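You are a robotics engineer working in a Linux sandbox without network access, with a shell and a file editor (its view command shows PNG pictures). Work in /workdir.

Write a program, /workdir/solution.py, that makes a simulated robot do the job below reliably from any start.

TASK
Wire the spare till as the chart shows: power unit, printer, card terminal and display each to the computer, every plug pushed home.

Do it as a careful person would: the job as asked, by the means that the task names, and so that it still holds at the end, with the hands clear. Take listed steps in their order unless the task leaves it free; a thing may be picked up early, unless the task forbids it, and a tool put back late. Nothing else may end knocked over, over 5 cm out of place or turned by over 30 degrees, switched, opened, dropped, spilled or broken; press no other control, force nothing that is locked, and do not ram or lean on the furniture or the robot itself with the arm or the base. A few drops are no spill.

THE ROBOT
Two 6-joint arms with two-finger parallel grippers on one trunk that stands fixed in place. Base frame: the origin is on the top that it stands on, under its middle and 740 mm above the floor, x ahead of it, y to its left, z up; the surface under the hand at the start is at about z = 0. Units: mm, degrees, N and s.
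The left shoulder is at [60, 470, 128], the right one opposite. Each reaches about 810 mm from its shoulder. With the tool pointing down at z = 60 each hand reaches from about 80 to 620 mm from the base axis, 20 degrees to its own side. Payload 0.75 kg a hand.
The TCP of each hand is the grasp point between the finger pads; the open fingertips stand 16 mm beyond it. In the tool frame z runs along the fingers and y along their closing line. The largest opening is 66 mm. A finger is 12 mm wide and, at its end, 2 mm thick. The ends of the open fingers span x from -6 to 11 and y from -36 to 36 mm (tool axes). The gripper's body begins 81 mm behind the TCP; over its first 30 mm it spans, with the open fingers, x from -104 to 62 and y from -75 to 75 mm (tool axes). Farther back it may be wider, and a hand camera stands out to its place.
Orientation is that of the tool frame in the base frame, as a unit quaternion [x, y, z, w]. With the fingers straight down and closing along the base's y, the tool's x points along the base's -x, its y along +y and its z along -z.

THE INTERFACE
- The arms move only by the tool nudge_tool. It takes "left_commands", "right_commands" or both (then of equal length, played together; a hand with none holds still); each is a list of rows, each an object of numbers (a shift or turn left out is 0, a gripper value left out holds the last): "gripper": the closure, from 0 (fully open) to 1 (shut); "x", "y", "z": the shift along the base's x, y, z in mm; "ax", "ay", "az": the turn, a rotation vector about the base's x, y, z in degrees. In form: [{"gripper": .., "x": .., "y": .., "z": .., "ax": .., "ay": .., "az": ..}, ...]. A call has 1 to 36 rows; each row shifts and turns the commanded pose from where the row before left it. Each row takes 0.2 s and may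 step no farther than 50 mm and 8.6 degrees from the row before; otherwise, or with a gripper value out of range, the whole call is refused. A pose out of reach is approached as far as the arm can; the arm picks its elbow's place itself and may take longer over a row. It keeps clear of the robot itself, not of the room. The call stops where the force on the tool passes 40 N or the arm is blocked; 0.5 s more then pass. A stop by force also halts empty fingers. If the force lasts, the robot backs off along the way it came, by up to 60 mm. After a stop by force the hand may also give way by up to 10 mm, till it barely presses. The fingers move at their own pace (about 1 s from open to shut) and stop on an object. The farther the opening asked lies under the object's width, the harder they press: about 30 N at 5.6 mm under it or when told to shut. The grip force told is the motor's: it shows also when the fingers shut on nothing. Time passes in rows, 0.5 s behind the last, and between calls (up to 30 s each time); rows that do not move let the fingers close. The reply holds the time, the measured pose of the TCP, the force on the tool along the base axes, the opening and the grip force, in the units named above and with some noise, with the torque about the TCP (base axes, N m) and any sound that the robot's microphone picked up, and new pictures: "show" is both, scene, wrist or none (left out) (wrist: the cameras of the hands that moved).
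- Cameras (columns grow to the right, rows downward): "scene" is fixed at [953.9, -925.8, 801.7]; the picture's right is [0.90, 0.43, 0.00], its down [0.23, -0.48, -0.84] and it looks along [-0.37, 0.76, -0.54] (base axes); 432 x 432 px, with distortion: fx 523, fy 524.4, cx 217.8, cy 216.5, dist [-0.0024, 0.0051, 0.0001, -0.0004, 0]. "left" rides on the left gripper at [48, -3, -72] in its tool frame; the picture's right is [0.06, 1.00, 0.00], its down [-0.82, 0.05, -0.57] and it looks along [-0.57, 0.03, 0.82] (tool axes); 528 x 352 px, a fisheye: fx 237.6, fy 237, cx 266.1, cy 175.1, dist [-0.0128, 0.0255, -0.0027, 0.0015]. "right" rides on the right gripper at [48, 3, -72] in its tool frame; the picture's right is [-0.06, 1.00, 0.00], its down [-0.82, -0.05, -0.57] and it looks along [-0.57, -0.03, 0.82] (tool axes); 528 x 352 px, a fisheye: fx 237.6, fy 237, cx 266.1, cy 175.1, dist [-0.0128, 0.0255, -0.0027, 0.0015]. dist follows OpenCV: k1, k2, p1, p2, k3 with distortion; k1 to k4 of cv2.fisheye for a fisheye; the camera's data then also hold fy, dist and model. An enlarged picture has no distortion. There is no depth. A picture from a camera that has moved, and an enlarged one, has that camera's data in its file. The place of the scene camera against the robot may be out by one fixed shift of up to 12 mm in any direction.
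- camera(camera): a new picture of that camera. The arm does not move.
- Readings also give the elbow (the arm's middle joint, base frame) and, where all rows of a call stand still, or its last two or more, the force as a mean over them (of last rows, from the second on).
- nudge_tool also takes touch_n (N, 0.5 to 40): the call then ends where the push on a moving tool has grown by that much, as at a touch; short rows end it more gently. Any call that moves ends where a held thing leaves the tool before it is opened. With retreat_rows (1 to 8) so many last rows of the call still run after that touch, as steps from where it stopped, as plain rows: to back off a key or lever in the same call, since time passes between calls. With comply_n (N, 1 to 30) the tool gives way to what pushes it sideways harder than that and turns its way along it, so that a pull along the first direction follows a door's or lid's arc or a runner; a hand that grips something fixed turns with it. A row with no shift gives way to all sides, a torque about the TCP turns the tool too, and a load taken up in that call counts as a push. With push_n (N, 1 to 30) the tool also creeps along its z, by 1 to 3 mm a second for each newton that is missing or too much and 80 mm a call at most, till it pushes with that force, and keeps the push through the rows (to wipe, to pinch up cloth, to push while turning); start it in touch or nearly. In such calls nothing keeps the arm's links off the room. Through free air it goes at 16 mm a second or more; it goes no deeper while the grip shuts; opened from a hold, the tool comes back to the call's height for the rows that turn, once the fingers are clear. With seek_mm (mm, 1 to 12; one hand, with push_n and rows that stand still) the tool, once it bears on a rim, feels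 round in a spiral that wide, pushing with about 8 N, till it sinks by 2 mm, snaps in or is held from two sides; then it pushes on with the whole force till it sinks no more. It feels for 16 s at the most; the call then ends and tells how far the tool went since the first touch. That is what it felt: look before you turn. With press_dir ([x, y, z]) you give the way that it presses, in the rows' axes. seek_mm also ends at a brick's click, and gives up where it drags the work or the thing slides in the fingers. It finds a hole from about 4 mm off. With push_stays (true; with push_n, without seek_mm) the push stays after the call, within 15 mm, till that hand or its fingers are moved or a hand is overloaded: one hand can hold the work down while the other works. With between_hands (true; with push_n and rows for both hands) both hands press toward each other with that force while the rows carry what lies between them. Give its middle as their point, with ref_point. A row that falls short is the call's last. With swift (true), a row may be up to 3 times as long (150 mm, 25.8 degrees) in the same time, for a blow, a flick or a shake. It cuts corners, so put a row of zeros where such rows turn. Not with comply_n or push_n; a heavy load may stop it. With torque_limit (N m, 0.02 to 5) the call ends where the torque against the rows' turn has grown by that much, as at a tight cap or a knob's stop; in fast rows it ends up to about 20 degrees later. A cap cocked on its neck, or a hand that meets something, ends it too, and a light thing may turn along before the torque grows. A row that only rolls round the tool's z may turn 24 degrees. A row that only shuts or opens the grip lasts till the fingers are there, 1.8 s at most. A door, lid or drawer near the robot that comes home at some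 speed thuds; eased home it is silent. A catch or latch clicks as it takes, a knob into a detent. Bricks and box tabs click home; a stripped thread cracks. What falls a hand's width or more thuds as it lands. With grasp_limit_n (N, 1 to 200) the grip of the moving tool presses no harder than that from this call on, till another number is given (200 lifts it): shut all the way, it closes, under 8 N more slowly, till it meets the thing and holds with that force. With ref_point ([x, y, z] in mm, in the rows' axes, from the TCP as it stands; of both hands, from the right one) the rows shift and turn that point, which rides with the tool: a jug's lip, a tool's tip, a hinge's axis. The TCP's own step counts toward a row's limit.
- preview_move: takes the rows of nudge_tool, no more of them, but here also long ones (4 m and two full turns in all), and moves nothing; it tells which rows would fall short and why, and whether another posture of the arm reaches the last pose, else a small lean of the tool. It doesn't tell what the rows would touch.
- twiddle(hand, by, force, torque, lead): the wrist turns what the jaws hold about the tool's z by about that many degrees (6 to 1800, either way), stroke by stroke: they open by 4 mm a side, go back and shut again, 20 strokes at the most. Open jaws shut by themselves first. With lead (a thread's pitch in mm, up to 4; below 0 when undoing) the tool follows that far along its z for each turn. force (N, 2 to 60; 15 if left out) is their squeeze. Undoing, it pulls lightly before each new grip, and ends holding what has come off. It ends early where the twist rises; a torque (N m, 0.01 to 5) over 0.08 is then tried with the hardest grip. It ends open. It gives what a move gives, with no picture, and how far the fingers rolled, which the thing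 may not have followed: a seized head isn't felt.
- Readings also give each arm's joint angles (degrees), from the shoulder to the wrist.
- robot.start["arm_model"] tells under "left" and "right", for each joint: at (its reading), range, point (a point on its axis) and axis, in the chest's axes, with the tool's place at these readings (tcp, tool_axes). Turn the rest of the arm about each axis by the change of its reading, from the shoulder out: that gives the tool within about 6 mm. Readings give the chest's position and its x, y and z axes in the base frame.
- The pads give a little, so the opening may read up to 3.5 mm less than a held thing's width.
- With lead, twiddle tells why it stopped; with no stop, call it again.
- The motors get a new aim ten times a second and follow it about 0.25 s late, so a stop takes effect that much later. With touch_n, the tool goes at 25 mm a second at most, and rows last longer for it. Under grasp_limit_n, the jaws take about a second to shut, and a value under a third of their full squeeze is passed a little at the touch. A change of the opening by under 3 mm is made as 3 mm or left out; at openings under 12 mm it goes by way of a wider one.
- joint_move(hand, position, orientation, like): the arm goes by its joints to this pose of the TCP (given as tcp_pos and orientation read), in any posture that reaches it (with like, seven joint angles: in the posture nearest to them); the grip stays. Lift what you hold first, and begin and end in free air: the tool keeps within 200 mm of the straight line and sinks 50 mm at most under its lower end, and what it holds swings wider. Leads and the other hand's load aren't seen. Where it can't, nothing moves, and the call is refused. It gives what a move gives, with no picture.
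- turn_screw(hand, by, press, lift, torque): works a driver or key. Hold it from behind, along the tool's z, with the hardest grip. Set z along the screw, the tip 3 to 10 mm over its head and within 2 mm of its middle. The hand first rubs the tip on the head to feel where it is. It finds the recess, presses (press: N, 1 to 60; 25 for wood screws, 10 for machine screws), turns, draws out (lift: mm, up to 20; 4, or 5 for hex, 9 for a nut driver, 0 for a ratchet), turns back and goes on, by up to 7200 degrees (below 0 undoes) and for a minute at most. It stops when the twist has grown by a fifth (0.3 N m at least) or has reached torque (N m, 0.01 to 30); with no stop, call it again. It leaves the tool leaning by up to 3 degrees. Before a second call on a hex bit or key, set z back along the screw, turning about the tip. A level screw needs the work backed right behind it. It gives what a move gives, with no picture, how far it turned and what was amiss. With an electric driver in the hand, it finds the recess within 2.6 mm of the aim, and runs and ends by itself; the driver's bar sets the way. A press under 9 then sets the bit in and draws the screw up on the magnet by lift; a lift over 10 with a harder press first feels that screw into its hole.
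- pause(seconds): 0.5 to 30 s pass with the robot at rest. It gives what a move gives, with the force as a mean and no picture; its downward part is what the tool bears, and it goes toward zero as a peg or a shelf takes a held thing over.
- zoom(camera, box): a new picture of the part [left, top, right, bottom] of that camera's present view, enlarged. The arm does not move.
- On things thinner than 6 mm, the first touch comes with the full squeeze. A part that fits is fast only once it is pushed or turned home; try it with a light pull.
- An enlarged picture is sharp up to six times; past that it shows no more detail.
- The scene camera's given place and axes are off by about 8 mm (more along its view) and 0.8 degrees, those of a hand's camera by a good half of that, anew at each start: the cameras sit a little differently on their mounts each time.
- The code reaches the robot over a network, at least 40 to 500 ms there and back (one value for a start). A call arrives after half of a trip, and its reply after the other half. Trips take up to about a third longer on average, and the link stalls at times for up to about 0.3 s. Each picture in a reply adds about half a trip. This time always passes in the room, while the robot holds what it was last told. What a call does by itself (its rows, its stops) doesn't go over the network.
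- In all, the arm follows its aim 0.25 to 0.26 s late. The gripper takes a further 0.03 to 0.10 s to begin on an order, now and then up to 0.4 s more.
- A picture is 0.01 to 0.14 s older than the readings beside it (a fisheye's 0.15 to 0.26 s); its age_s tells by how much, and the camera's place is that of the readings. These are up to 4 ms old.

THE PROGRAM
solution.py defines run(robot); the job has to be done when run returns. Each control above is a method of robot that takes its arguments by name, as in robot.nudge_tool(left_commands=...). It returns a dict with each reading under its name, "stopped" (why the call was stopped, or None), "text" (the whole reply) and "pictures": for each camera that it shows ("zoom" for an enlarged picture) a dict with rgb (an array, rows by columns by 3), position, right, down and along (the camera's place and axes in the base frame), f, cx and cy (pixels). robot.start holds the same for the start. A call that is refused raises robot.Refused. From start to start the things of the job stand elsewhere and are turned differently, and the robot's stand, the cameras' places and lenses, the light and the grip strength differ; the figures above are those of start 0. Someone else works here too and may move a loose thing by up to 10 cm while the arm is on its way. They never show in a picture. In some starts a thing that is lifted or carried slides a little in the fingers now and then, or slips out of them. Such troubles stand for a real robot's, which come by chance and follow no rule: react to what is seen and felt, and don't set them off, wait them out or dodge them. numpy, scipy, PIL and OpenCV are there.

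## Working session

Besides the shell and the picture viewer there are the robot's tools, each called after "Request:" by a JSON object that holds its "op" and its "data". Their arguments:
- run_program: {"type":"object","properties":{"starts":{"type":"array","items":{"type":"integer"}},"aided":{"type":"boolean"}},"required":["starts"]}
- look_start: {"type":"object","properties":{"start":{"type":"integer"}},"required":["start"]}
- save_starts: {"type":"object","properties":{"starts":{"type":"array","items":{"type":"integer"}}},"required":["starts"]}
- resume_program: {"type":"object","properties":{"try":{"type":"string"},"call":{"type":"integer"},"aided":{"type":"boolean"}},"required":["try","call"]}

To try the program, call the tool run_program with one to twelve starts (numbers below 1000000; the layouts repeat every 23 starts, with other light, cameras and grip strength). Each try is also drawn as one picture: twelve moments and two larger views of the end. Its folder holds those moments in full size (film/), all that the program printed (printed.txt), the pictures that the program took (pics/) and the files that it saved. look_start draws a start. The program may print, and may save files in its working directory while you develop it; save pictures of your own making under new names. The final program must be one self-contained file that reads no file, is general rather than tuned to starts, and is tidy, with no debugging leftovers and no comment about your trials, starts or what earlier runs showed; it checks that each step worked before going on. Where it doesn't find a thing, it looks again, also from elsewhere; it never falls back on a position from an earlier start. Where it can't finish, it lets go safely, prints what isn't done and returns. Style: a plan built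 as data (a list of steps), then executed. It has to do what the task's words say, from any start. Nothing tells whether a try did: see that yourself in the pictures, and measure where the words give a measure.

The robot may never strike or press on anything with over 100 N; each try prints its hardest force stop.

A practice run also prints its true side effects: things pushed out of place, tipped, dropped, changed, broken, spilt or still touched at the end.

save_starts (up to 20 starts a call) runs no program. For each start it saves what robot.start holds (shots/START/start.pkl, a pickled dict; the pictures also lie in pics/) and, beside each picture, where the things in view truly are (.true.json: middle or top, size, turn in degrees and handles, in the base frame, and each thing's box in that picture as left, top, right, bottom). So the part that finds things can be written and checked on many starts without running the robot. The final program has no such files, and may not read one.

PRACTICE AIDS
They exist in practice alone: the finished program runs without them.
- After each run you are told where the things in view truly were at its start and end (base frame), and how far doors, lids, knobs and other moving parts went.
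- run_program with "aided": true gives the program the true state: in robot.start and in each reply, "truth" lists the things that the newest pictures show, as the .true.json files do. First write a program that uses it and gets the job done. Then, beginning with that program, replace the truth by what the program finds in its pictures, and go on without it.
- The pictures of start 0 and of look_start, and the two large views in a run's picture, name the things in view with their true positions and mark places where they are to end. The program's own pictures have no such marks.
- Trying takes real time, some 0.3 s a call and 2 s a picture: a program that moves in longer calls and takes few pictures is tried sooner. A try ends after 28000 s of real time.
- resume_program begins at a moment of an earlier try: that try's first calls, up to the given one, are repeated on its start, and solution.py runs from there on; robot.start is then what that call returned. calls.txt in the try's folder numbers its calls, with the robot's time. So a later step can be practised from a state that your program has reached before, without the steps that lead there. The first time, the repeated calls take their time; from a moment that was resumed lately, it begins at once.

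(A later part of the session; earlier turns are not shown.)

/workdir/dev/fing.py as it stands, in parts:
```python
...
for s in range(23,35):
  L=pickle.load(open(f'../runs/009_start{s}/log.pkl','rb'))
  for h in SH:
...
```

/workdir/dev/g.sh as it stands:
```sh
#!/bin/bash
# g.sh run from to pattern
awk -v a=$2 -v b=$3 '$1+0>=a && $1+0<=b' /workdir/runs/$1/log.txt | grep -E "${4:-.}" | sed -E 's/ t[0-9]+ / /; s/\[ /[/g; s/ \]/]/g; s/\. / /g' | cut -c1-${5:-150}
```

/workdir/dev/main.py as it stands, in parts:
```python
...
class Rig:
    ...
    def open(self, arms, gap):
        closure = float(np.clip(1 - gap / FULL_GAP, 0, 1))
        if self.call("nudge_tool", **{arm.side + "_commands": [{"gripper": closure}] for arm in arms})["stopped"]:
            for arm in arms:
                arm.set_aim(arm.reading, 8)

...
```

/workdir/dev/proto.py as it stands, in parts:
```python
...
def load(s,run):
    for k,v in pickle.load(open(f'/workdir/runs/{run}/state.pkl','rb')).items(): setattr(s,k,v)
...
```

```bash
cd /workdir/dev; sed -n 1,290p src/b_vision.py
```

```text
# -------------------------------------------------------------------------------------------- vision

def white_gains(rgb):
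    pixels = np.asarray(rgb)[::3, ::3].reshape(-1, 3).astype(float)
    top = pixels.max(1)
    pixels = pixels[(top < 252) & (top > 60) & (pixels.min(1) > 0.6 * top)]
    pixels = pixels[pixels.sum(1) >= np.percentile(pixels.sum(1), 60)]
    return (1 / np.median(pixels / pixels.mean(1, keepdims=True), axis=0)).astype(np.float32)


def colourness(img, colour, relative=True):
    hue, saturation, top = cv2.split(cv2.cvtColor(img, cv2.COLOR_RGB2HSV))
    middle, width = HUES[colour]
    return np.clip((width - np.abs(wrap(hue - middle))) / 8, 0, 1) * saturation * top / (top + 30 if relative else 255)


def closing(img, size):
    return cv2.morphologyEx(img, cv2.MORPH_CLOSE, np.ones((size, size)))


def sample(img, uv, outside=np.nan):
    uv = np.asarray(uv, np.float32)
    count = uv.size // 2
    values = cv2.remap(img, np.resize(uv, (count // 1024 + 1, 1024, 2)), None, cv2.INTER_LINEAR,
                       borderValue=(outside,) * 4)
    return values.reshape(-1, *img.shape[2:])[:count].reshape(uv.shape[:-1] + img.shape[2:])


def camera_pose(picture):
    axes = np.array([picture["right"], picture["down"], picture["along"]], float).T
    return frame(Rotation.from_matrix(axes), picture["position"])


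class View:
    """An undistorted picture, its camera's pose, and the pixels that are known to show nothing of use."""

    def __init__(self, picture, gains, pose):
        self.img = np.minimum(picture["rgb"] * gains, 255 * np.min(gains), dtype=np.float32)  # glare stays white
        self.focal, self.centre = picture["f"], np.array([picture["cx"], picture["cy"]]) - 0.5
        self.pose = pose
        self.hidden = np.zeros(self.img.shape[:2], np.uint8)

    def pixels(self, local):
        return local[..., :2] / np.maximum(local[..., 2:], 1e-3) * self.focal + self.centre

    def project(self, points):
        return self.pixels(apply(inverse(self.pose), points))

    def rays(self, uv):
        xy = (np.asarray(uv, float) - self.centre) / self.focal
        return unit(np.concatenate([xy, np.ones_like(xy[..., :1])], -1)) @ self.pose[:3, :3].T

    def at_height(self, uv, z):
        rays = self.rays(uv)
        return self.pose[:3, 3] + rays * (z - self.pose[2, 3]) / np.minimum(rays[..., 2:], -1e-3)

    def scale_at(self, points):
        return self.focal / np.maximum(apply(inverse(self.pose), points)[..., 2], 1)

    def cover(self, solids, grow=0):
        """The pixels that convex solids, each given by its corners, cover."""
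        mask = np.zeros_like(self.hidden)
        for corners in solids:
            hull = cv2.convexHull(np.clip(self.project(corners), -1e4, 1e4).round().astype(np.int32))
            cv2.fillConvexPoly(mask, hull, 1)
            cv2.polylines(mask, [hull], True, 1, 2 * grow + 1)
        return mask

    def coloured(self, colour):
        return ((colourness(self.img, colour) > 0.24) & (self.hidden == 0)).astype(np.uint8)

    def around(self, point, radius):
        """The part of this view about a point."""
        uv = self.project(point + CORNERS * radius)
        size = np.array(self.img.shape[1::-1])
        u, v = low = np.clip(uv.min(0) - 12, 0, size - 2).astype(int)
        right, bottom = np.clip(uv.max(0) + 12, low + 2, size).astype(int)
        cx, cy = self.centre - low + 0.5
        part = View({"rgb": self.img[v:bottom, u:right], "f": self.focal, "cx": cx, "cy": cy}, 1, self.pose)
        part.hidden = np.ascontiguousarray(self.hidden[v:bottom, u:right])
        return part


def snap(signal, uv, normal, reach, blur, ridge=False):
    """Moves outline points along their normals to the signal's steepest fall, or to its ridge."""
    step, half = (blur / 4, 12) if ridge else (max(0.5, blur / 2), 4)
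    lag = np.arange(-half, half + 1) * step / blur
    kernel = (1 - lag ** 2 if ridge else -lag) * np.exp(-0.5 * lag ** 2)
    kernel = (kernel - kernel.mean()) / kernel.clip(0).sum()
    count = int(np.ceil(reach / step)) + 1 + half
    t = np.arange(-count, count + 1) * step
    profile = sample(signal, uv[:, None] + t[:, None] * normal[:, None])
    response = np.nan_to_num(np.lib.stride_tricks.sliding_window_view(profile, len(kernel), axis=1) @ kernel)
    response = length(response) if response.ndim == 3 else response
    t = t[half:-half]
    k = 1 + np.argmax((response * (1 - 0.4 * (t / t[-1]) ** 2))[:, 1:-1], axis=1)
    a, b, c = (response[np.arange(len(uv)), k + d] for d in (-1, 0, 1))
    offset = t[k] + step * np.clip(0.5 * (c - a) / np.maximum(2 * b - a - c, 1e-9), -1, 1)
    return uv + offset[:, None] * normal, np.where((b >= a) & (b >= c), b, 0)


def fit_outline(view, pose, outline, find, reaches, spread, start=None):
    """Fits a thing's pose to the edges that are found about its outline.

    Gives the pose and the shares of the visible and of the whole outline that lie on edges.
    """
    x = np.zeros(6) if start is None else untwist(inverse(pose) @ start)
    to_camera = inverse(view.pose) @ pose
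    for reach in reaches:
        T = to_camera @ twist(x)
        points, along, outward = outline(inverse(T)[:3, 3])
        uv, ahead, outside = (view.pixels(apply(T, points + d)) for d in (0, 0.1 * along, 0.1 * outward))
        normal = unit(ahead - uv)[:, ::-1] * [1, -1]
        normal *= np.where(np.sum(normal * (outside - uv), 1) < 0, -1, 1)[:, None]
        found, good = find(uv, normal, reach)
        shown = sample(view.hidden, found, 1) == 0
        good &= shown
        if good.sum() < 8:
            return pose, 0.0, 0.0

        def misses(x):
            return np.sum((view.pixels(apply(to_camera @ twist(x), points[good])) - found[good]) * normal[good], 1)

        x = solve(misses, x, spread, max(0.3, reach / 6))
    matched = np.sum(np.abs(misses(x)) < max(0.9, 0.45 * reach))
    return pose @ twist(x), matched / shown.sum(), matched / len(uv)


def edges_of(signal):
    def find(uv, normal, reach):
        found, strength = snap(signal, uv, normal, reach, max(0.8, reach / 8))
        return found, strength > max(0.04, 0.35 * np.percentile(strength, 75))
    return find


def edge(a, b, outward, count):
    """Points of a straight piece of outline, with its direction and the way out at each."""
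    a, b = np.asarray(a, float), np.asarray(b, float)
    t = (np.arange(count)[:, None] + 0.5) / count
    return np.stack([a + t * (b - a), np.tile(unit(b - a), (count, 1)), np.tile(outward, (count, 1))])


def rectangle(half, up, counts):
    w, h = half
    return np.concatenate([piece for s in (-1, 1) for piece in (
        edge([0, 1 - w, up + s * h], [0, w - 1, up + s * h], [0, 0, s], counts[0]),
        edge([0, s * w, up + 0.9 - h], [0, s * w, up + h - 0.9], [0, s, 0], counts[1]))], 1)


def ring(x, radius, count=16):
    a = np.arange(count) * 2 * np.pi / count
    return np.stack([np.full(count, x), radius * np.cos(a), radius * np.sin(a)], 1)


LABEL_OUTLINE = rectangle(LABEL, LABEL_UP, (14, 6))


def rim_outline(colour):
    if colour != "red":
        return rectangle(RIM[colour], 0, (16, 12))
    out = ring(0, 1, 56)
    return np.stack([RIM[colour][0] * out, np.cross([1, 0, 0], out), out])


def plug_solids(colour):
    """Body, strain relief, tip and the start of the cord, each as corners and a rounding."""
    half, (reach, w, h) = BODY[colour], TIP[colour]
    tip = [ring(half[0] + x, w - less) if colour == "red" else
           lattice([half[0] + x], (less - w, w - less), (less - h, h - less))
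           for x, less in ((0, 0), (reach - CHAMFER, 0), (reach, CHAMFER))]
    tail = -half[0] - RELIEF
    return [(CORNERS * (half - ROUNDING), ROUNDING), (np.r_[ring(-half[0], 4.17), ring(tail, 2.93)], 0),
            (np.concatenate(tip), 0), (np.r_[ring(tail, 1.7), ring(tail - 12, 2.2)], 0)]


def plug_outline(colour, eye, parts):
    """The silhouette of a plug's first parts, as seen from the eye."""
    axis = unit(-eye)
    side = unit(np.cross(axis, [0.9, 0.4, 0.01]))

    def seen(points):
        local = (points - eye) @ np.array([side, np.cross(axis, side), axis]).T
        return (length(eye) * local[:, :2] / local[:, 2:]).astype(np.float32)

    hulls = [(corners[cv2.convexHull(seen(corners), returnPoints=False)[:, 0]], rounding)
             for corners, rounding in plug_solids(colour)]
    pieces = []
    for k, (hull, rounding) in enumerate(hulls[:parts]):
        loop = np.r_[hull, hull[:1]]
        run = np.r_[0, np.cumsum(length(np.diff(seen(loop), axis=0)))]
        share, i = np.modf(np.interp(np.arange(0.4, run[-1] - 0.01, 0.8), run, np.arange(len(run))))
        a, b = loop[i.astype(int)], loop[i.astype(int) + 1]
        outward = unit(np.cross(a - eye, b - eye))
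        outward *= np.sign(np.sum(outward * (a - hull.mean(0)), 1, keepdims=True))
        points = a + share[:, None] * (b - a) + rounding * outward
        free = np.ones(len(points), bool)
        for m, (other, grown) in enumerate(hulls):
            tip_behind_body = (k, m) == (0, 2) and eye[0] < BODY[colour][0]
            if m != k and not tip_behind_body:
                polygon = seen(other)
                free &= [cv2.pointPolygonTest(polygon, p, True) < -0.7 - grown for p in seen(points).tolist()]
        pieces.append(np.stack([points, unit(b - a), outward])[:, free])
    return np.concatenate(pieces, 1)


def fit_label(view, colour, pose, spread):
    part = view.around(apply(pose, [0, 0, LABEL_UP]), 26)
    scale = view.scale_at(pose[:3, 3])
    signal = closing(colourness(part.img, colour, False), int(np.clip(2.5 * scale, 2, 15)) | 1)
    reaches = np.maximum(1.5, scale * np.array([4, 2, 1]))
    return fit_outline(part, pose, lambda eye: LABEL_OUTLINE, edges_of(signal), reaches, spread)


def fit_plug(view, colour, pose, spread):
    """Fits a plug's coloured parts, from some millimetres off."""
    part = view.around(pose[:3, 3], 24)
    reaches = np.maximum(1.5, view.scale_at(pose[:3, 3]) * np.array([5, 3, 1.5, 0.8]))
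    return fit_outline(part, pose, lambda eye: plug_outline(colour, eye, 2),
                       edges_of(colourness(part.img, colour, False)), reaches, spread)


def refine_plug(view, colour, pose, spread):
    """Fits a plug with its metal tip, in a picture from close by."""
    scale = max(3.0, view.scale_at(pose[:3, 3]))

    def find(uv, normal, reach):
        found, strength = snap(view.img, uv, normal, reach, 0.2 * scale)
        return found, strength > 18

    return fit_outline(view, pose, lambda eye: plug_outline(colour, eye, 3), find, scale * np.array([1, 0.6, 0.5]),
                       spread, fit_plug(view, colour, pose, spread)[0])


def blobs(mask):
    """Middle, area and direction of each patch in a mask."""
    for contour in cv2.findContours(mask, cv2.RETR_LIST, cv2.CHAIN_APPROX_SIMPLE)[0]:
        m = cv2.moments(cv2.convexHull(contour))
        if m["m00"] >= 40:
            a = 0.5 * np.arctan2(2 * m["mu11"], m["mu20"] - m["mu02"])
            yield np.array([m["m10"], m["m01"]]) / m["m00"], m["m00"], np.array([np.cos(a), np.sin(a)])


def find_labels(view, colour, yaw=None, spread=(8, 8, 1, .3, .3, 8)):
    """Middles of the labels of a colour on dark, upright faces."""
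    labels = []
    for uv, area, direction in blobs(closing(view.coloured(colour), 5)):
        p, q = view.at_height([uv, uv + direction], SOCKET_Z + LABEL_UP)
        if not on_bench(p):
            continue
        inward = np.cross(q - p, [0, 0, 1])
        inward *= np.sign(inward @ (p - view.pose[:3, 3]))
        pose = flat(p[0], p[1], SOCKET_Z, bearing(inward) if yaw is None else yaw)
        expected = cv2.contourArea(cv2.convexHull(view.project(apply(pose, LABEL_OUTLINE[0])).astype(np.float32)))
        if not 0.4 * expected < area < 2 * expected:
            continue
        pose, _, share = fit_label(view, colour, pose, spread)
        surround = sample(view.img, view.project(apply(pose, LABEL_OUTLINE[0] + 3.5 * LABEL_OUTLINE[2])), 0)
        if share > 0.5 and np.median(surround.max(1)) < 150:
            labels.append(apply(pose, [0, 0, LABEL_UP]))
    return labels


def find_tags(view, colour):
    """Middles of the patches of a colour that are as large as the tags on the chart, without their lines."""
    size = int(8 * view.scale_at([200, 0, TAG_Z])) | 1
    mask = cv2.morphologyEx(closing(view.coloured(colour), size), cv2.MORPH_OPEN, np.ones((size + 2, size + 2)))
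    spots = [(view.at_height(uv, TAG_Z), area) for uv, area, _ in blobs(mask)]
    return [p for p, area in spots if on_bench(p) and 300 < area / view.scale_at(p) ** 2 < 2600]


def on_bench(points):
    return (np.abs(points[..., 0] - 320) < 450) & (np.abs(points[..., 1]) < 700)


def find_series(marks, pitch, slack):
    """The frame in which the most marks stand along y at this pitch, in the order of the colours."""
    places = {colour: (i - 1.5) * pitch for i, colour in enumerate(COLOURS)}
    best, best_score = (None, {}), 0
    for first, last in combinations(COLOURS, 2):
        for p, q in product(marks[first], marks[last]):
            along = unit(q - p)
            middle = (p + q - along * (places[first] + places[last])) / 2
            members, score = {}, 0
            for colour in COLOURS:
                misses = [length((m - middle - along * places[colour])[:2]) / slack for m in marks[colour]]
                if misses and min(misses) < 1:
                    members[colour] = marks[colour][np.argmin(misses)]
                    score += 1 - 0.3 * min(misses)
            if len(members) > 1 and score > best_score:
                best, best_score = (flat(*middle[:2], 0, bearing(along) - 90), members), score
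```

```bash
cd /workdir/dev; ./g.sh 038_start35 670 712 '.' 190; cat ins.py
```

```text
671 plugfit ([478 -24.2 5.5 -0.4 1.9 -149.7] 0.93 0.93)
676 plugfit ([475.3 -25.5 35.2 -5.6 0.9 -149.6] 0.88 0.65)
676 hold [-10 0.1 0.5 6.4 0.9 -0.4] gap 15.00 ([439 130 36 179 91.] [478 -29 36 -150 91.])
676 PLUG right (yellow computer)
676 CK plug_in
681 plugfit ([473.1 -21.2 40.5 -0.2 4.6 -179.7] 0.84 0.62)
681 hold [-10 0.1 0.6 6.7 1 -0.2] gap 15.00 ([439 130 36 179 91.] [476 -24 41 -180 87.])
682 socketfit ([423.4 -22 37.5 0.1 -0.5 -179.7] 0.82)
684 plugfit ([469.6 -23.6 43.4 0.2 3.6 -179.8] 0.90 0.66)
684 hold [-10 0.1 0.6 6.8 1.1 -0.2] gap 15.00 ([439 130 36 179 91.] [472 -26 44 -180 88.])
685 socketfit ([422.9 -21.7 37.2 0.1 -0.2 -179.7] 0.82)
687 socketfit ([422.8 -21.5 37.1 0.1 -0.2 -179.7] 0.79)
688 near [-6.9 0.8 1.2]
689 near [-2.8 0.6 -0.9]
690 near [-2.3 -0.2 -1.5]
691 near [-8.9 0.5 4.1]
692 near [-5 0.7 -5.6]
693 near [-3.9 -0.7 2.4]
694 near [-1.5 -0.1 -4.7]
695 near [-9.2 0.5 -0.6]
696 near [-3.7 2 -5.3]
697 near [-1.7 -0.3 3.1]
698 enter 0 [2.6 -0.3 -4.3]
699 enter 3 [3.9 -0.7 -3.9]
700 push 8.00 [4.4 -0.5 -4 -0 -0.8 0.1] [21.9 14.2 -3.6]
701 push 12.00 [4.8 -0.1 -4.2 -0.1 -0.7 0.] [21.8 12.1 -2.6]
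702 push 16.00 [6.2 -0.4 -4.2 -0.3 -0.6 -0.1] [23.3 9.3 -2.4]
703 push 16.00 [6.1 -0.5 -3.5 -0.4 -0.6 -0.3] [6.6 -9.4 7.2]
704 push 20.00 [10 -1.3 1.5 -0.1 -3.3 0.5] [8 -15.3 -0.6]
705 push 20.00 [11.1 -1.1 1.6 -0.1 -4.3 0.4] [28.6 8.7 -0.9]
706 push 22.50 [11.2 -1 1.6 -0.3 -4.1 0.4] [28.6 10.7 -2.]
707 push 25.00 [11.5 -1 3.3 -0 -4.4 0.4] [11.2 -12.3 10.7]
708 push 27.50 [11.7 -0.5 3.2 -0.1 -4.4 0.7] [32.4 12.4 -1.9]
709 push 30.00 [12.2 -0.1 3.7 0 -4.5 0.6] [16.8 -4.3 9.5]
710 ! stopped in row 2 (right hand): the arm was blocked; the commanded pose is now the measured one
710 push 30.00 [12.5 0.3 3.5 -0.4 -4.1 0.5] [9.4 12.9 -5.9]
711 push 14.00 [12.4 0.3 3.5 -0.3 -4.2 0.3] [14.7 -1.3 9.7]
712 push 18.00 [12.6 0.3 3.9 -0.4 -4.4 -0.1] [17.2 -3 9.8]
import glob,re,sys,numpy as np
from plan import YC
A={'red':(-78,-310),'blue':(-26,-195),'yellow':(26,180),'green':(78,300)}
R=[]
for d in sorted(sum((glob.glob('/workdir/runs/'+p) for p in sys.argv[2:]),[])):
    s=int(d.split('start')[1]); cur=None
    for l in open(d+'/log.txt'):
        w=re.sub(r'[\[\]()]',' ',l).split()
        if len(w)<4: continue
        if w[2]=='PLUG':
            y=YC[s%23]+A[w[4]][w[5]!='computer']; x=375 if s%23 in(6,16) else 425; dy=abs(y-(470 if w[3]=='left' else -470))
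            cur=dict(run=d.split('/')[-1].replace('start',''),n=w[0],arm=w[3][0],c=w[4],dy=dy,x=x,push=[],enter=[],ev=''); R.append(cur)
        if w[2] in('PICK','HAUL','=='): cur=None
        if cur is None: continue
        if w[2]=='push': cur['push'].append(list(map(float,w[3:13])))
        if w[2]=='enter': cur['enter'].append(list(map(float,w[3:7])))
        if w[2]=='withdraw': cur['ev']+='w'
        if w[2]=='!': cur['ev']+='B' if 'blocked' in l else 'F' if 'force' in l else 'S' if 'stopped' in l else ''; cur['ev']+='*'*('snap' in l)
R=[r for r in R if r['enter'] and int(r['run'].split('_')[1])%23!=9]
if __name__=='__main__':
    for c in A:
        for lo,hi in ((0,200),(200,330),(330,400),(400,470),(470,600)):
            n=sorted(len(r['push']) for r in R if r['c']==c and lo<=r['dy']<hi)
            if n: print(c,lo,hi,*n)
    for r in R:
        if len(r['push'])>=int(sys.argv[1]) or r['ev']!='*': print(r['run'],r['n'],r['arm'],r['c'],r['x'],r['dy'],len(r['push']),r['ev'],[e[1:] for e in r['enter'] if e[0]==0])
```

```bash
cd /workdir/dev; cat plan.txt | grep '^[0-9]*:' | cut -c1-200;  grep -n 'TROUBLE\|TUG' plan.txt | cut -c1-200; sed -i "s/push=\[\],enter/near=[],push=[],enter/; s/^        if w\[2\]=='enter'/        if w[2]=='near' and not cur['enter']: cur['near'].append(list(map(float,w[3:6])))\n&/" ins.py; cat > in2.py <<'E'
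from ins import *
for r in sorted(R,key=lambda r:(r['dy'],r['c'])):
    if r['dy']>=int(sys.argv[1]) and r['x']>400: print(r['run'],r['n'],r['c'][0],r['dy'],'near',' '.join('%.0f'%n[2] for n in r['near']),'| in',' '.join('%.1f'%e[3] for e in r['enter'][:3]),'| n',len(r['push']),r['ev'],'z',' '.join('%.0f'%p[3] for p in r['push'][:7]))
E
python in2.py 400 '034*' '037*' '038*'
```

```text
037_42 729 y 440 near -2 -0 1 1 -0 0 | in -0.1 0.2 | n 4 * z 0 0 0 0
034_27 841 g 442 near 0 0 | in 0.7 0.8 0.9 | n 5 * z 1 1 1 2 2
034_30 889 g 442 near 0 0 | in 0.6 0.9 0.8 | n 3 * z 1 0 1
034_31 818 g 442 near -4 -1 -1 1 -2 0 0 | in 0.5 0.5 0.9 | n 5 * z 0 0 1 1 1
034_33 895 g 442 near -1 -0 0 | in 0.5 0.7 0.6 | n 4 * z 1 0 1 1
034_36 950 g 442 near -1 -0 | in -0.1 -0.0 -0.0 | n 4 * z 0 2 2 3
034_41 897 g 442 near -0 -0 | in 0.8 0.8 0.9 | n 6 F* z 1 1 1 1 4 6
038_24 883 g 442 near 1 0 1 3 -4 1 -0 0 0 | in 0.5 0.2 0.2 | n 5 * z -0 0 1 4 4
038_25 846 g 442 near 0 0 -0 | in 0.5 0.5 0.5 | n 4 * z 1 1 1 1
038_28 838 g 442 near 0 -0 0 3 2 -1 -1 | in -0.2 -0.1 1.5 | n 3 * z 1 2 2
038_34 811 g 442 near -0 -0 | in 0.9 0.8 0.7 | n 10 F* z 1 1 0 4 6 6 7
038_35 957 g 442 near -0 0 0 | in 0.4 0.4 0.4 | n 5 * z 0 0 1 2 3
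038_36 810 g 442 near 0 -0 | in -0.0 0.5 0.3 | n 4 * z 0 0 0 0
038_45 775 g 442 near -8 -2 -0 10 1 -4 -0 0 -0 -1 | in 0.3 | n 4 * z 0 0 0 -1
034_44 445 r 442 near 3 -0 0 | in -0.5 -0.8 -0.4 | n 4 * z -0 -1 -0 -0
037_44 455 r 442 near -7 -0 4 -0 -5 -1 1 0 -1 -0 | in -0.3 -0.5 | n 4 * z -0 -0 -1 -0
034_23 522 b 444 near 0 -0 | in -0.3 -0.3 -0.4 | n 4 * z -0 -1 -1 0
038_37 508 b 444 near -1 0 | in 0.2 0.3 0.2 | n 3 * z 0 0 0
034_23 659 y 444 near 1 -0 | in 1.3 1.1 | n 5 * z 1 1 1 1 1
038_37 631 y 444 near 3 -6 8 -4 2 1 -1 -1 2 -2 | in -8.9 -8.9 -8.8 | n 3 w* z 2 2 2
034_44 557 b 446 near -1 0 | in 0.1 -0.0 0.1 | n 6 F* z -0 0 -0 0 2 5
037_44 669 b 446 near 0 1 1 1 0 -1 -1 1 -1 0 | in 0.8 0.8 0.9 | n 9 F* z -3 -3 -3 -2 -2 -2 -0
034_27 703 y 446 near -1 2 1 3 -2 -2 1 1 -0 -0 | in 0.3 2.3 -1.4 | n 5 * z -1 -1 -0 0 1
034_30 756 y 446 near -8 -6 -4 5 4 -4 -3 7 8 -0 | in -2.6 -1.2 | n 4 * z -1 -1 0 2
034_31 689 y 446 near 3 -2 -2 1 0 -0 | in -0.4 -0.6 -0.3 | n 5 * z -0 -0 -0 0 2
034_33 763 y 446 near 0 1 1 6 2 -3 -0 | in 0.2 0.4 0.3 | n 3 * z 0 1 1
034_36 867 y 446 near -0 -3 2 -0 -1 1 1 0 -1 0 | in 0.1 0.2 | n 5 * z 0 0 0 1 2
034_41 701 y 446 near -1 -7 -3 4 4 3 -3 -2 1 7 | in -4.7 -6.1 -2.0 | n 7 wF* z -2 -1 -1 0 2 3 4
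038_24 740 y 446 near -1 -0 -1 -1 2 -2 0 1 -2 1 | in 1.0 0.9 1.2 | n 5 * z 1 1 1 1 2
038_25 664 y 446 near 0 0 | in 0.1 0.4 | n 8 F* z 1 0 0 1 1 2 2
038_28 695 y 446 near -2 -1 -1 1 1 -1 -1 1 2 2 | in 1.2 1.0 -0.6 | n 7 * z -1 -0 -0 0 1 1 3
038_34 673 y 446 near 3 -3 -0 4 -4 1 -1 3 2 0 | in -1.2 -1.2 | n 4 * z -1 -1 0 2
038_35 676 y 446 near 1 -1 -2 4 -6 2 -5 -1 -5 3 | in -4.3 -3.9 | n 29 BwwSw z -4 -4 -4 -4 2 2 2
038_36 678 y 446 near -0 -0 | in 0.5 -0.5 | n 4 * z -1 -1 -0 0
038_45 685 y 446 near -0 7 11 1 -3 -1 -7 -3 -6 3 | in -0.7 1.0 -1.2 | n 4 * z -1 -1 -1 -1
034_26 800 g 448 near 0 -0 | in 0.9 2.1 1.8 | n 5 * z 2 2 2 2 4
038_38 857 g 448 near 0 0 | in -0.2 -0.1 -0.2 | n 0 ww z 
038_38 941 g 448 near 1 0 1 -1 -1 0 0 | in 0.3 0.3 0.5 | n 8 F* z 1 1 1 2 2 3 4
038_43 802 g 448 near 2 0 | in 0.7 0.7 1.5 | n 4 * z 1 3 6 6
```

```bash
cd /workdir/dev; cat > in3.py <<'E'
from ins import *
import pickle,os
np.set_printoptions(precision=1,suppress=True,linewidth=200)
O=[]
for r in R:
    f='../runs/'+r['run'].replace('_','_start')+'/lag.pkl'
    if r['dy']<380 or r['x']<400 or not os.path.exists(f): continue
    L=[list(x.values())[0] for x in pickle.load(open(f,'rb'))]; 
    ns=[int(l.split()[0]) for l in open(f.replace('lag.pkl','log.txt')) if ' near ' in l and int(l.split()[0])>int(r['n'])][:len(r['near'])]
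    L=[x for x in L if len(x)>5 and x[5] in ns]
    O.append((np.mean([x[1][2] for x in L]),r['run'],r['c'][0],r['dy'],len(ns),np.sqrt(np.mean([n[2]**2 for n in r['near']])),np.diff(L[-1][4],axis=0)[0,1:3]))
    if r['run'] in sys.argv[1].split(',') and r['c']=='yellow':
        for x,n in zip(L,r['near']): print('  ',n,'before',x[0][1:3],'goal',x[3][-1][1:3],'got',x[1][1:3],'aim',x[2][1:3],'lag',x[4][:,1],x[4][:,2])
        print()
for o in sorted(O): print('%.1f %s %s %d n%d rms %.1f'%o[:6],o[6])
E
python in3.py 038_35,038_45,038_37 '034*' '037*' '038*'; cat plan.txt | wc -l; ps aux | grep plan.py | head -3
```

```text
   [-6.9, 0.8, 1.2] before [59.9 27.1] goal [60.1 25.8] got [60.  25.8] aim [58.9 25.7] lag [1.1 1.8] [0.  0.1]
   [-2.8, 0.6, -0.9] before [60.  25.8] goal [60. 26.] got [60.  26.3] aim [58.4 26.2] lag [1.1 1.8] [0.1 0.1]
   [-2.3, -0.2, -1.5] before [60.  26.3] goal [59.9 26.2] got [60.  26.4] aim [58.4 26.3] lag [1.1 1.8] [0.1 0.1]
   [-8.9, 0.5, 4.1] before [60.  26.4] goal [59.8 26.3] got [59.9 25.3] aim [58.4 25.2] lag [1.1 1.6] [0.1 0.1]
   [-5.0, 0.7, -5.6] before [59.9 25.3] goal [60.1 25.8] got [60.  27.2] aim [58.6 27.1] lag [1.3 1.6] [0.1 0.1]
   [-3.9, -0.7, 2.4] before [60.  27.2] goal [60. 26.] got [60.1 25.3] aim [59.  25.3] lag [1.2 1.6] [0.1 0. ]
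   [-1.5, -0.1, -4.7] before [60.1 25.3] goal [59.9 26.2] got [60.1 26.7] aim [58.2 26.6] lag [1.2 1.8] [0.1 0. ]
   [-9.2, 0.5, -0.6] before [60.1 26.7] goal [59.8 26.3] got [60.2 25.8] aim [58.3 25.7] lag [1.2 1.9] [0.1 0.1]
   [-3.7, 2.0, -5.3] before [60.2 25.8] goal [60.1 25.8] got [60. 27.] aim [57.8 26.7] lag [1.3 2.1] [ 0.2 -0. ]
   [-1.7, -0.3, 3.1] before [60. 27.] goal [60.  26.1] got [60.  25.4] aim [58.1 25.4] lag [1.3 2. ] [ 0.2 -0. ]

   [-7.3, 0.1, 2.6] before [61.3 21.7] goal [59.7 25.7] got [59.4 25.9] aim [57.3 25.7] lag [0.4 2.1] [0.2 0.7]
   [-1.5, -0.9, -5.9] before [59.4 25.9] goal [59.6 26. ] got [60.  26.4] aim [59.2 26. ] lag [0.7 2.1] [0.4 0.6]
   [-1.9, 1.8, 8.1] before [60.  26.4] goal [59.5 26.2] got [59.7 24.3] aim [58.1 23.8] lag [0.6 1.7] [0.4 0.5]
   [-6.9, -0.3, -4.3] before [59.7 24.3] goal [59.4 26.3] got [59.1 27.8] aim [57.1 27.2] lag [0.7 2. ] [0.5 0.4]
   [-6.2, 1.2, 1.5] before [59.1 27.8] goal [59.7 25.7] got [59.4 26.2] aim [58.8 25.8] lag [0.6 1.9] [0.5 0.4]
   [-2.4, 0.7, 1.0] before [59.4 26.2] goal [59.6 26. ] got [60. 25.] aim [59.4 24.6] lag [0.6 1.9] [0.5 0.4]
   [-1.2, 0.5, -1.3] before [60. 25.] goal [59.5 26.2] got [59.9 25.7] aim [57.9 25.2] lag [0.6 2. ] [0.5 0.4]
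   [-8.7, -1.5, -1.2] before [59.9 25.7] goal [59.4 26.3] got [59.6 26.2] aim [57.5 25.6] lag [0.6 2.1] [0.5 0.4]
   [-5.5, -0.4, 2.1] before [59.6 26.2] goal [59.7 25.8] got [59.4 26. ] aim [58.3 26.1] lag [0.5 1.5] [0.7 0.1]
   [-3.2, 1.3, -2.2] before [59.4 26. ] goal [59.6 26.1] got [59.9 25.9] aim [59.  25.8] lag [0.8 1.5] [0.8 0.1]

   [-5.1, 0.1, -0.5] before [60.1 25.8] goal [59.7 26.6] got [60.2 25.7] aim [58.7 24.8] lag [1.2 2.5] [-0.4  0.8]
   [-1.4, 0.6, 6.9] before [60.2 25.7] goal [59.6 26.8] got [57.7 29.1] aim [55.8 29.5] lag [1.1 2.1] [-0.4  0.8]
   [-1.9, -2.3, 11.0] before [57.7 29.1] goal [59.9 26.2] got [58.8 26.3] aim [58.4 25.8] lag [0.5 1.9] [-0.4  0.6]
   [-10.1, -1.5, 1.4] before [58.8 26.3] goal [59.8 26.4] got [59.6 26.5] aim [59.  26.9] lag [0.5 1.9] [-0.4  0.6]
   [-5.2, 1.8, -2.9] before [59.6 26.5] goal [59.7 26.6] got [59.5 27.6] aim [58.4 28. ] lag [0.5 1.3] [-0.3  0.6]
   [-4.6, 0.0, -0.7] before [59.5 27.6] goal [59.6 26.8] got [60.7 24.8] aim [60.1 24.2] lag [0.5 1.3] [-0.3  0.6]
   [-0.0, 0.4, -6.8] before [60.7 24.8] goal [59.9 26.2] got [60.4 26.6] aim [58.6 26.8] lag [0.6 1.6] [-0.3  0.6]
   [-9.2, -0.2, -2.9] before [60.4 26.6] goal [59.8 26.4] got [60.4 25.8] aim [58.6 25.2] lag [0.7 1.8] [-0.3  0.6]
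   [-3.0, 2.3, -6.3] before [60.4 25.8] goal [59.7 26.7] got [59.7 27.7] aim [57.6 27.8] lag [0.8 2. ] [-0.2  0.5]
   [-3.9, -1.3, 3.0] before [59.7 27.7] goal [59.5 26.9] got [59.9 25.6] aim [58.1 25.2] lag [0.8 1.9] [-0.1  0.5]

25.9 038_37 y 444 n10 rms 3.8 [ 0.8 -0.7]
26.1 038_35 y 446 n10 rms 3.4 [ 0.7 -0.2]
26.6 038_45 y 446 n10 rms 5.3 [1.1 0.6]
26.9 038_36 y 446 n2 rms 0.2 [1.8 0.5]
27.9 038_28 y 446 n10 rms 1.4 [1.6 0.4]
29.2 038_24 y 446 n10 rms 1.4 [2.  0.9]
29.5 038_34 y 446 n10 rms 2.5 [2.  1.1]
31.5 037_42 y 440 n6 rms 1.1 [1.7 0.3]
31.8 038_45 g 442 n10 rms 4.3 [1.6 0.1]
31.9 038_25 y 446 n2 rms 0.3 [1.4 0.4]
32.0 037_44 r 442 n10 rms 2.9 [ 1.4 -0.1]
34.4 037_44 b 446 n10 rms 0.7 [2.1 1. ]
35.0 038_36 g 442 n2 rms 0.4 [1.7 0.4]
35.2 038_37 b 444 n2 rms 0.7 [1.4 0.3]
35.8 038_43 g 448 n2 rms 1.1 [1.7 0.7]
35.9 038_28 g 442 n7 rms 1.4 [1.9 0.7]
36.0 038_25 g 442 n3 rms 0.3 [2.1 1.1]
37.8 038_24 g 442 n9 rms 1.6 [1.7 0.7]
40.2 038_38 g 448 n2 rms 0.5 [1.7 0.3]
41.6 038_38 g 448 n7 rms 0.5 [1.8 0.6]
41.6 038_35 g 442 n3 rms 0.3 [1.7 0.7]
41.8 038_38 y 396 n2 rms 0.2 [1.7 0.1]
42.5 037_44 y 394 n7 rms 1.1 [1.9 0.7]
43.6 038_34 g 442 n2 rms 0.3 [-0.3 -0.4]
44.9 038_43 y 396 n2 rms 1.2 [1.2 1. ]
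45.4 038_43 y 390 n2 rms 0.2 [1.5 0.6]
45.6 038_28 b 394 n2 rms 0.0 [1.6 0.8]
46.6 038_36 b 394 n3 rms 0.3 [1.9 1.2]
47.3 038_38 y 390 n10 rms 1.6 [1.8 0.4]
47.3 038_45 b 394 n2 rms 0.1 [1.6 0.9]
48.1 038_37 r 392 n3 rms 0.5 [1.8 0.8]
48.9 038_24 b 394 n10 rms 0.8 [1.7 0.6]
49.6 038_25 b 394 n3 rms 0.9 [1.7 0.4]
50.3 038_34 b 394 n3 rms 0.5 [1.8 1. ]
50.6 037_42 g 398 n6 rms 0.6 [1.6 0.5]
51.6 038_35 b 394 n3 rms 0.3 [1.8 0.5]
54.3 038_37 g 392 n10 rms 1.0 [1.7 0.5]
0
```

```bash
cd /workdir/dev; cat > in4.py <<'E'
from ins import *
np.set_printoptions(precision=1,suppress=True,linewidth=200)
for lo,hi in ((0,150),(150,250),(250,330),(330,380),(380,420),(420,500)):
    Q=[r for r in R if lo<=r['dy']<hi and r['push']]
    dz=[r['push'][min(len(r['push']),8)-1][3]-r['enter'][-1][3] for r in Q]
    print(lo,hi,len(Q),'pushes',np.percentile([len(r['push']) for r in Q],[10,50,90,100]),'dz',np.percentile(dz,[0,10,50,90,100]),'near',np.percentile([len(r['near']) for r in Q],[50,75,90]),'enter z',np.percentile([r['enter'][0][3] for r in Q],[0,10,50,90,100]),'ev',[r['ev'] for r in Q if r['ev']!='*'])
E
python in4.py x '034*' '037*' '038*'; grep 'X \|!' ../runs/040_start35/log.txt | cut -c1-230
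```

```text
0 150 23 pushes [4. 4. 5. 6.] dz [-0.2  0.   0.2  0.6  1.1] near [2. 3. 3.] enter z [-0.7 -0.7  0.1  0.9  1.5] ev []
150 250 45 pushes [3. 4. 5. 6.] dz [-0.4 -0.2  0.2  0.6  1.6] near [2. 3. 6.] enter z [-0.6 -0.3  0.4  1.   1.4] ev []
250 330 20 pushes [3.9 4.5 6.  6. ] dz [-0.6 -0.3  0.2  0.7  1.7] near [2. 3. 6.] enter z [-1.  -0.5  0.   1.   1.2] ev []
330 380 35 pushes [4. 4. 6. 8.] dz [-1.5 -0.2  0.4  2.5  4. ] near [3. 6. 7.] enter z [-1.  -0.7 -0.2  0.8  1.4] ev ['F*', 'w*']
380 420 31 pushes [ 3.  4.  6. 20.] dz [-0.3 -0.1  0.3  1.4  2.8] near [ 3.  3. 10.] enter z [-1.  -0.5  0.2  0.9  1.8] ev ['FFw*', 'F*']
420 500 44 pushes [ 3.   4.   7.7 29. ] dz [-0.9  0.   1.2  4.9  7.2] near [ 3. 10. 10.] enter z [-8.9 -1.1  0.2  0.9  1.3] ev ['wF*', 'F*', 'F*', 'F*', 'F*', 'w*', 'F*', 'BwwSw', 'w*', 'F*']
688 t1028 X free [-8.7 -1.3 0.8 -0.3 -0.3 0.2] q [0. 0. 0. 0. 0. 0.] tau [-0.1 3. -0. 0.1 0.1 -0. ] slip [ 0.1 -0.7 -5.8 0.1] true [ 460. -23. 37. -180. 91.]
688 t1028 X lag [[ 0.1 1.2 0. -0.1 0.1 -0.2] [ 0.2 2. 0.1 0.2 0.2 0.3]]
693 t1034 X in [ 3.1 -0. -0.8 -0.2 -0.7 -0.2] q [ 0.7 -4.3 8.8 0.1 -4.1 1.6] tau [ 1.6 -2.7 -1.5 0.1 1.1 0. ] slip [-0.2 0.4 -0.3 0.1] true [ 449. -24. 35. -180. 91.]
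695 t1035 X steady 8 [ 7.1 -0.3 -0.9 -0.3 -1.2 0.2] q [ 0.9 -5. 10.1 0.6 -4.5 1.3] tau [ 3.7 4.9 -5.5 0.8 2.5 0. ] slip [-0.1 -0.5 -9.1 0.2] true [ 445. -24. 35. -180. 92.]
697 t1036 X steady 12 [ 8.2 -0.1 -1. -0.4 -1.2 0. ] q [ 0.9 -5.3 10.8 0.7 -4.9 1.6] tau [ 5.9 3.5 -2.1 1.4 2.9 0.1] slip [ -0.1 -0.5 -10.2 0.4] true [ 444. -24. 35. -180. 92.]
699 t1037 X steady 16 [ 9.1 -0.1 -0.9 -0.5 -1.4 -0.2] q [ 0.9 -5.6 11.3 0.8 -5.1 1.9] tau [ 7.7 3. -0.3 1.9 3.1 0. ] slip [-0.1 -0.3 -5.5 0.2] true [ 443. -24. 35. -180. 92.]
701 t1038 X steady 20 [ 9.3 -0.1 -0.8 -0.5 -1.4 -0.3] q [ 0.9 -5.6 11.4 0.9 -5.1 1.9] tau [ 9.2 1.8 2.7 2.3 3.3 -0. ] slip [-0.1 -0.2 -3.9 0.1] true [ 443. -24. 35. -180. 92.]
703 t1040 X steady 24 [12.2 0.4 -0.4 -0.4 -1.8 0.3] q [ 1. -6.1 12.2 1.1 -5.2 1.5] tau [ 9.1 5.3 0.3 2.1 4.9 -0.1] slip [-0.1 -0.2 -2.3 -0.4] true [ 440. -24. 35. -180. 92.]
704 t1041 ! stopped in row 2 (right hand): the force on the tool passed its limit at 40 N (the readings are from after the stop); the commanded pose is now the measured one
705 t1041 X steady 28 [13.6 0.1 0.2 -0.5 -1.8 0.3] q [ 1.1 -6.4 12.7 1.2 -5.4 1.6] tau [ 0.2 12.3 0.4 0.1 0.4 0. ] slip [-0. 0. -2.7 -0.5] true [ 439. -24. 35. -180. 92.]
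707 t1042 X steady 0 [13.6 -0.1 0.3 -0. -1.2 -0.5] q [ 1.4 -6.5 12.8 0.3 -5.4 2.7] tau [ 0.3 0.4 -0.3 -0.5 0.4 -0. ] slip [-0.4 0.1 -4.4 -0.5] true [439. -24. 36. 179. 91.]
709 t1044 X open [13.4 0.4 2.5 0.2 -1. -0.1] q [ 1.5 -6.6 12.6 0.1 -5. 2.4] tau [ 0.3 1. 1. -0.2 -0.4 0. ] slip [ 0.1 -2.3 -1.5 -0.7] true [439. -24. 36. 179. 91.]
711 t1045 X shut [13. 0.4 2.8 0.2 -0.8 -0. ] q [ 1.5 -6.6 12.5 -0.1 -5.1 2.4] tau [ 0.2 1.1 1.2 -0.1 -0.3 0. ] slip [ 0.2 -3.1 -3.5 -0.9] true [439. -24. 36. 179. 90.]
713 t1046 X steady 10 [13.2 0.3 3.2 0. -0.8 -0.1] q [ 1.5 -6.8 12.9 0. -5.3 2.5] tau [ 4.8 2.4 -0.6 1.6 2.4 -0. ] slip [ 0.2 -3.4 -2.3 -0.8] true [439. -24. 36. 179. 89.]
715 t1047 X steady 16 [13.2 -0.1 3.8 -0.2 -0.8 -0.1] q [ 1.5 -7. 13.1 0.1 -5.6 2.4] tau [7.5 2.2 1.3 2.5 3. 0. ] slip [ 0. -3.6 -0.9 -0.2] true [ 439. -24. 37. -180. 89.]
717 t1049 X steady 20 [13.9 -0. 4.6 -0.3 -1. 0. ] q [ 1.5 -7. 13. 0.4 -5.4 2.2] tau [8.9 1.7 3.6 2.7 2.8 0. ] slip [-0.7 -3.6 3. -0.1] true [ 439. -24. 37. -180. 88.]
719 t1050 X steady 24 [15.8 0.5 5.5 -0.2 -1.6 0.3] q [ 1.4 -7. 12.9 0.8 -4.8 1.9] tau [ 9. 2.2 5.1 2.4 3.5 -0.1] slip [-2. -4.1 3.3 -0.3] true [ 439. -24. 37. -180. 88.]
721 t1051 X steady 28 [16.6 0.2 6. -0.1 -1.7 0.1] q [ 1.5 -7. 12.8 0.8 -4.6 2.1] tau [ 9.1 2.6 6.4 2.3 5.6 -0.3] slip [ 4.2 -4.8 4.1 -0.6] true [ 439. -24. 37. -180. 88.]
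723 t1052 X steady 0 [16.7 0. 6.1 0. -1.4 -0.3] q [ 1.6 -7.1 13. 0.5 -4.7 2.6] tau [ 0.4 0.6 -0.7 -0.6 0.6 -0. ] slip [ 4.1 -4.8 4.5 -0.2] true [ 439. -24. 37. -180. 88.]
725 t1053 X open [14.7 1.2 9.2 0.4 -0.8 -0.1] q [ 1.6 -7.2 12.4 -0.2 -4.2 2.4] tau [ 0.4 0.9 2.2 -0. -0.6 0. ] slip [ 3.3 -4.8 2.9 -0.8] true [ 439. -24. 37. -180. 88.]
727 t1055 X shut [14.6 0.1 9.4 0.1 -0.6 -0. ] q [ 1.7 -7.4 12.8 -0.2 -4.8 2.5] tau [0.3 2.4 0.1 0. 0.7 0. ] slip [ 5.4 -8.4 1.2 0. ] true [ 439. -24. 37. -180. 88.]
728 t1056 ! stopped in row 2 (right hand): the held thing left the tool; the commanded pose is now the measured one
729 t1056 X steady 10 [20.2 -5.2 13.1 -0.6 -1. -0.1] q [ 2.2 -7.6 12.4 0.5 -4.5 3. ] tau [ 0.2 12.3 0.4 0.1 0.4 0. ] slip [ 0.1 -1. 7.4 1.1] true [439. -24. 36. 179. 90.]
731 t1057 X steady 16 [22.2 -6.5 16.8 -1.3 -1.1 -0. ] q [ 2.2 -8.4 13.3 1.1 -5. 3. ] tau [ 7.7 6.6 -2.3 1.6 3.8 0. ] slip [-0.4 -2.9 7.2 -2. ] true [439. -24. 36. 179. 90.]
733 t1058 X steady 20 [23.1 -6.8 18.8 -1.4 -1.3 0. ] q [ 2.3 -8.5 13.1 1.3 -4.7 2.9] tau [9.3 2. 4. 1.9 2.8 0.1] slip [0. 0. 0. 0.] true [439. -24. 36. 179. 90.]
734 t1060 ! stopped in row 2 (right hand): the force on the tool passed its limit at 40 N (the readings are from after the stop); the commanded pose is now the measured one
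735 t1060 X steady 24 [23.1 -6.9 19.6 -1.6 -1.2 0.1] q [ 2.3 -8.7 13.4 1.3 -4.9 2.8] tau [ 0.2 12.3 0.4 0.1 0.4 0. ] slip [ 0. 0. -0. -0.] true [439. -24. 36. 179. 90.]
737 t1061 X steady 28 [23.9 -6.3 20.2 -1.4 -1.2 0.3] q [ 2.3 -8.9 13.6 1.2 -4.8 2.8] tau [ 9.4 3.5 4.8 1.9 6.1 -0.2] slip [ 0. -0. -0. 0.] true [439. -24. 36. 179. 90.]
739 t1062 X steady 0 [23.7 -8.5 30. -1. 0.1 0.3] q [ 2.9 -8.9 11.8 -0.1 -3.4 3.2] tau [-0. 0.2 9.7 -0.1 -2.6 0.1] slip [-0. 0. -0. -0.] true [439. -24. 36. 179. 90.]
```

```bash
cd /workdir/dev; cat > ho.py <<'E'
import glob,re,sys,numpy as np
np.set_printoptions(precision=1,suppress=True,linewidth=200)
R=[]
for d in sorted(sum((glob.glob('/workdir/runs/'+p) for p in sys.argv[1:]),[])):
    cur=None
    for l in open(d+'/log.txt'):
        w=re.sub(r'[\[\]()]',' ',l).split()
        if len(w)<4: continue
        if w[2]=='PICK': cur=dict(run=d.split('/')[-1].replace('start',''),c=w[4],H=[],lean=float(w[10]),plug=False); R.append(cur)
        if w[2]=='plugfit': fit=list(map(float,w[3:11]))
        if w[2]=='PLUG': cur['plug']=True
        if w[2]=='hold':
            T=np.array(w[11:],float).reshape(-1,5); t=T[np.linalg.norm(T[:,:3]-fit[:3],axis=1).argmin()] if len(T) else np.full(5,np.nan)
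            cur['H'].append([int(w[0]),float(w[3]),float(w[5]),float(w[6]),fit[4]-(90-t[4]),fit[6]])
R=[r for r in R if r['plug'] and len(r['H'])>2]
for c in ('red','blue','yellow','green'):
    H=np.array([r['H'][:3] for r in R if r['c']==c]); L=np.array([r['lean'] for r in R if r['c']==c])
    P=[0,5,50,95,100]
    print(c,len(H),'lean-plan',np.percentile(H[:,0,3]-L,P),'d1',np.percentile(H[:,1,3]-H[:,0,3],P),'d2',np.percentile(H[:,2,3]-H[:,0,3],P),'err0',np.percentile(H[:,0,4],P),'err2',np.percentile(H[:,2,4],P))
for r in R:
    H=np.array(r['H'])
    if np.ptp(H[:3,3])>3: print(r['run'],r['c'],r['lean'],*H[:3])
E
python ho.py '034*' '037*' '038*'; cat plan.txt | grep '^[0-9]*:' | cut -c1-200;  grep -n 'TROUBLE\|TUG' plan.txt | cut -c1-200
```

```text
red 52 lean-plan [-2.5 -0.4  0.3  1.   1.4] d1 [-0.8 -0.4  0.7  2.9  5.9] d2 [-0.7 -0.5  0.2  2.9  5.4] err0 [-1.8 -1.2 -0.3  0.4  0.5] err2 [-3.8 -1.9 -0.4  0.4  1.2]
blue 53 lean-plan [-1.7  0.1  1.7  2.4  3.2] d1 [-1.4 -0.6  0.1  0.6  9.4] d2 [-1.4 -0.8  0.   0.5  9. ] err0 [-3.2 -2.5 -1.4 -0.1  1.7] err2 [-3.1 -2.6 -1.4  0.1  1.2]
yellow 52 lean-plan [-2.2 -1.8 -0.5  0.3  3.1] d1 [-6.6 -1.1  0.1  0.5  4.2] d2 [-6.5 -1.1  0.   1.6 10.3] err0 [-2.6 -0.3  0.6  1.7  2.2] err2 [-9.6 -1.1  0.7  2.3  2.8]
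green 50 lean-plan [-12.7   0.1   1.7   2.5   4.3] d1 [-1.1 -0.8  0.2  1.2  2.2] d2 [-1.6 -0.6  0.   1.5  3. ] err0 [-2.7 -2.5 -1.7 -0.1  0.3] err2 [-2.7 -2.4 -1.7  0.7  0.8]
034_31 red 0.0 [476.   -9.3  -1.3  -0.1  -0.    0.9] [481.   -9.4  -0.3   4.5  -1.1   0.9] [484.   -9.3  -0.5   4.2  -0.3   0.8]
034_31 red 0.0 [527.   -9.3  -1.1   0.1   0.4   0.9] [532.   -9.6   0.3   6.   -1.3   0.8] [535.   -9.5   0.1   5.5  -1.    0.8]
034_31 yellow 10.0 [689.   -8.9  -1.1   8.2   1.7   0.8] [694.   -9.    0.1  12.4  -2.5   0.8] [697.   -8.9  -1.1   8.3   1.6   0.9]
034_33 yellow 8.0 [726.  -12.6  -1.2   7.4   0.6   0.9] [731.  -12.5  -0.5   0.8  -0.4   0.8] [732.  -12.5  -0.5   0.9  -0.4   0.8]
034_44 blue -2.0 [608.   -8.3  -0.9  -0.6  -1.    0.9] [613.   -8.3   1.3   8.8  -2.    0.8] [614.   -8.3   1.2   8.4  -1.7   0.9]
038_25 yellow -2.0 [716.  -10.1   1.4   1.1  -2.6   0.7] [721.   -9.6  -0.   -1.9   0.5   1. ] [724.   -9.5  -0.2  -2.1   0.6   1. ]
038_28 yellow -12.0 [613.   -8.9  -0.3 -12.2   0.4   1. ] [618.   -8.9  -0.4 -12.4   0.2   0.9] [621.   -9.5   3.9  -1.9  -9.6   0.8]
038_34 red 0.0 [514.   -9.1  -1.   -0.2  -0.2   0.9] [519.   -9.3   0.    2.9  -2.6   0.8] [522.   -9.3  -0.    2.8  -2.5   0.8]
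```

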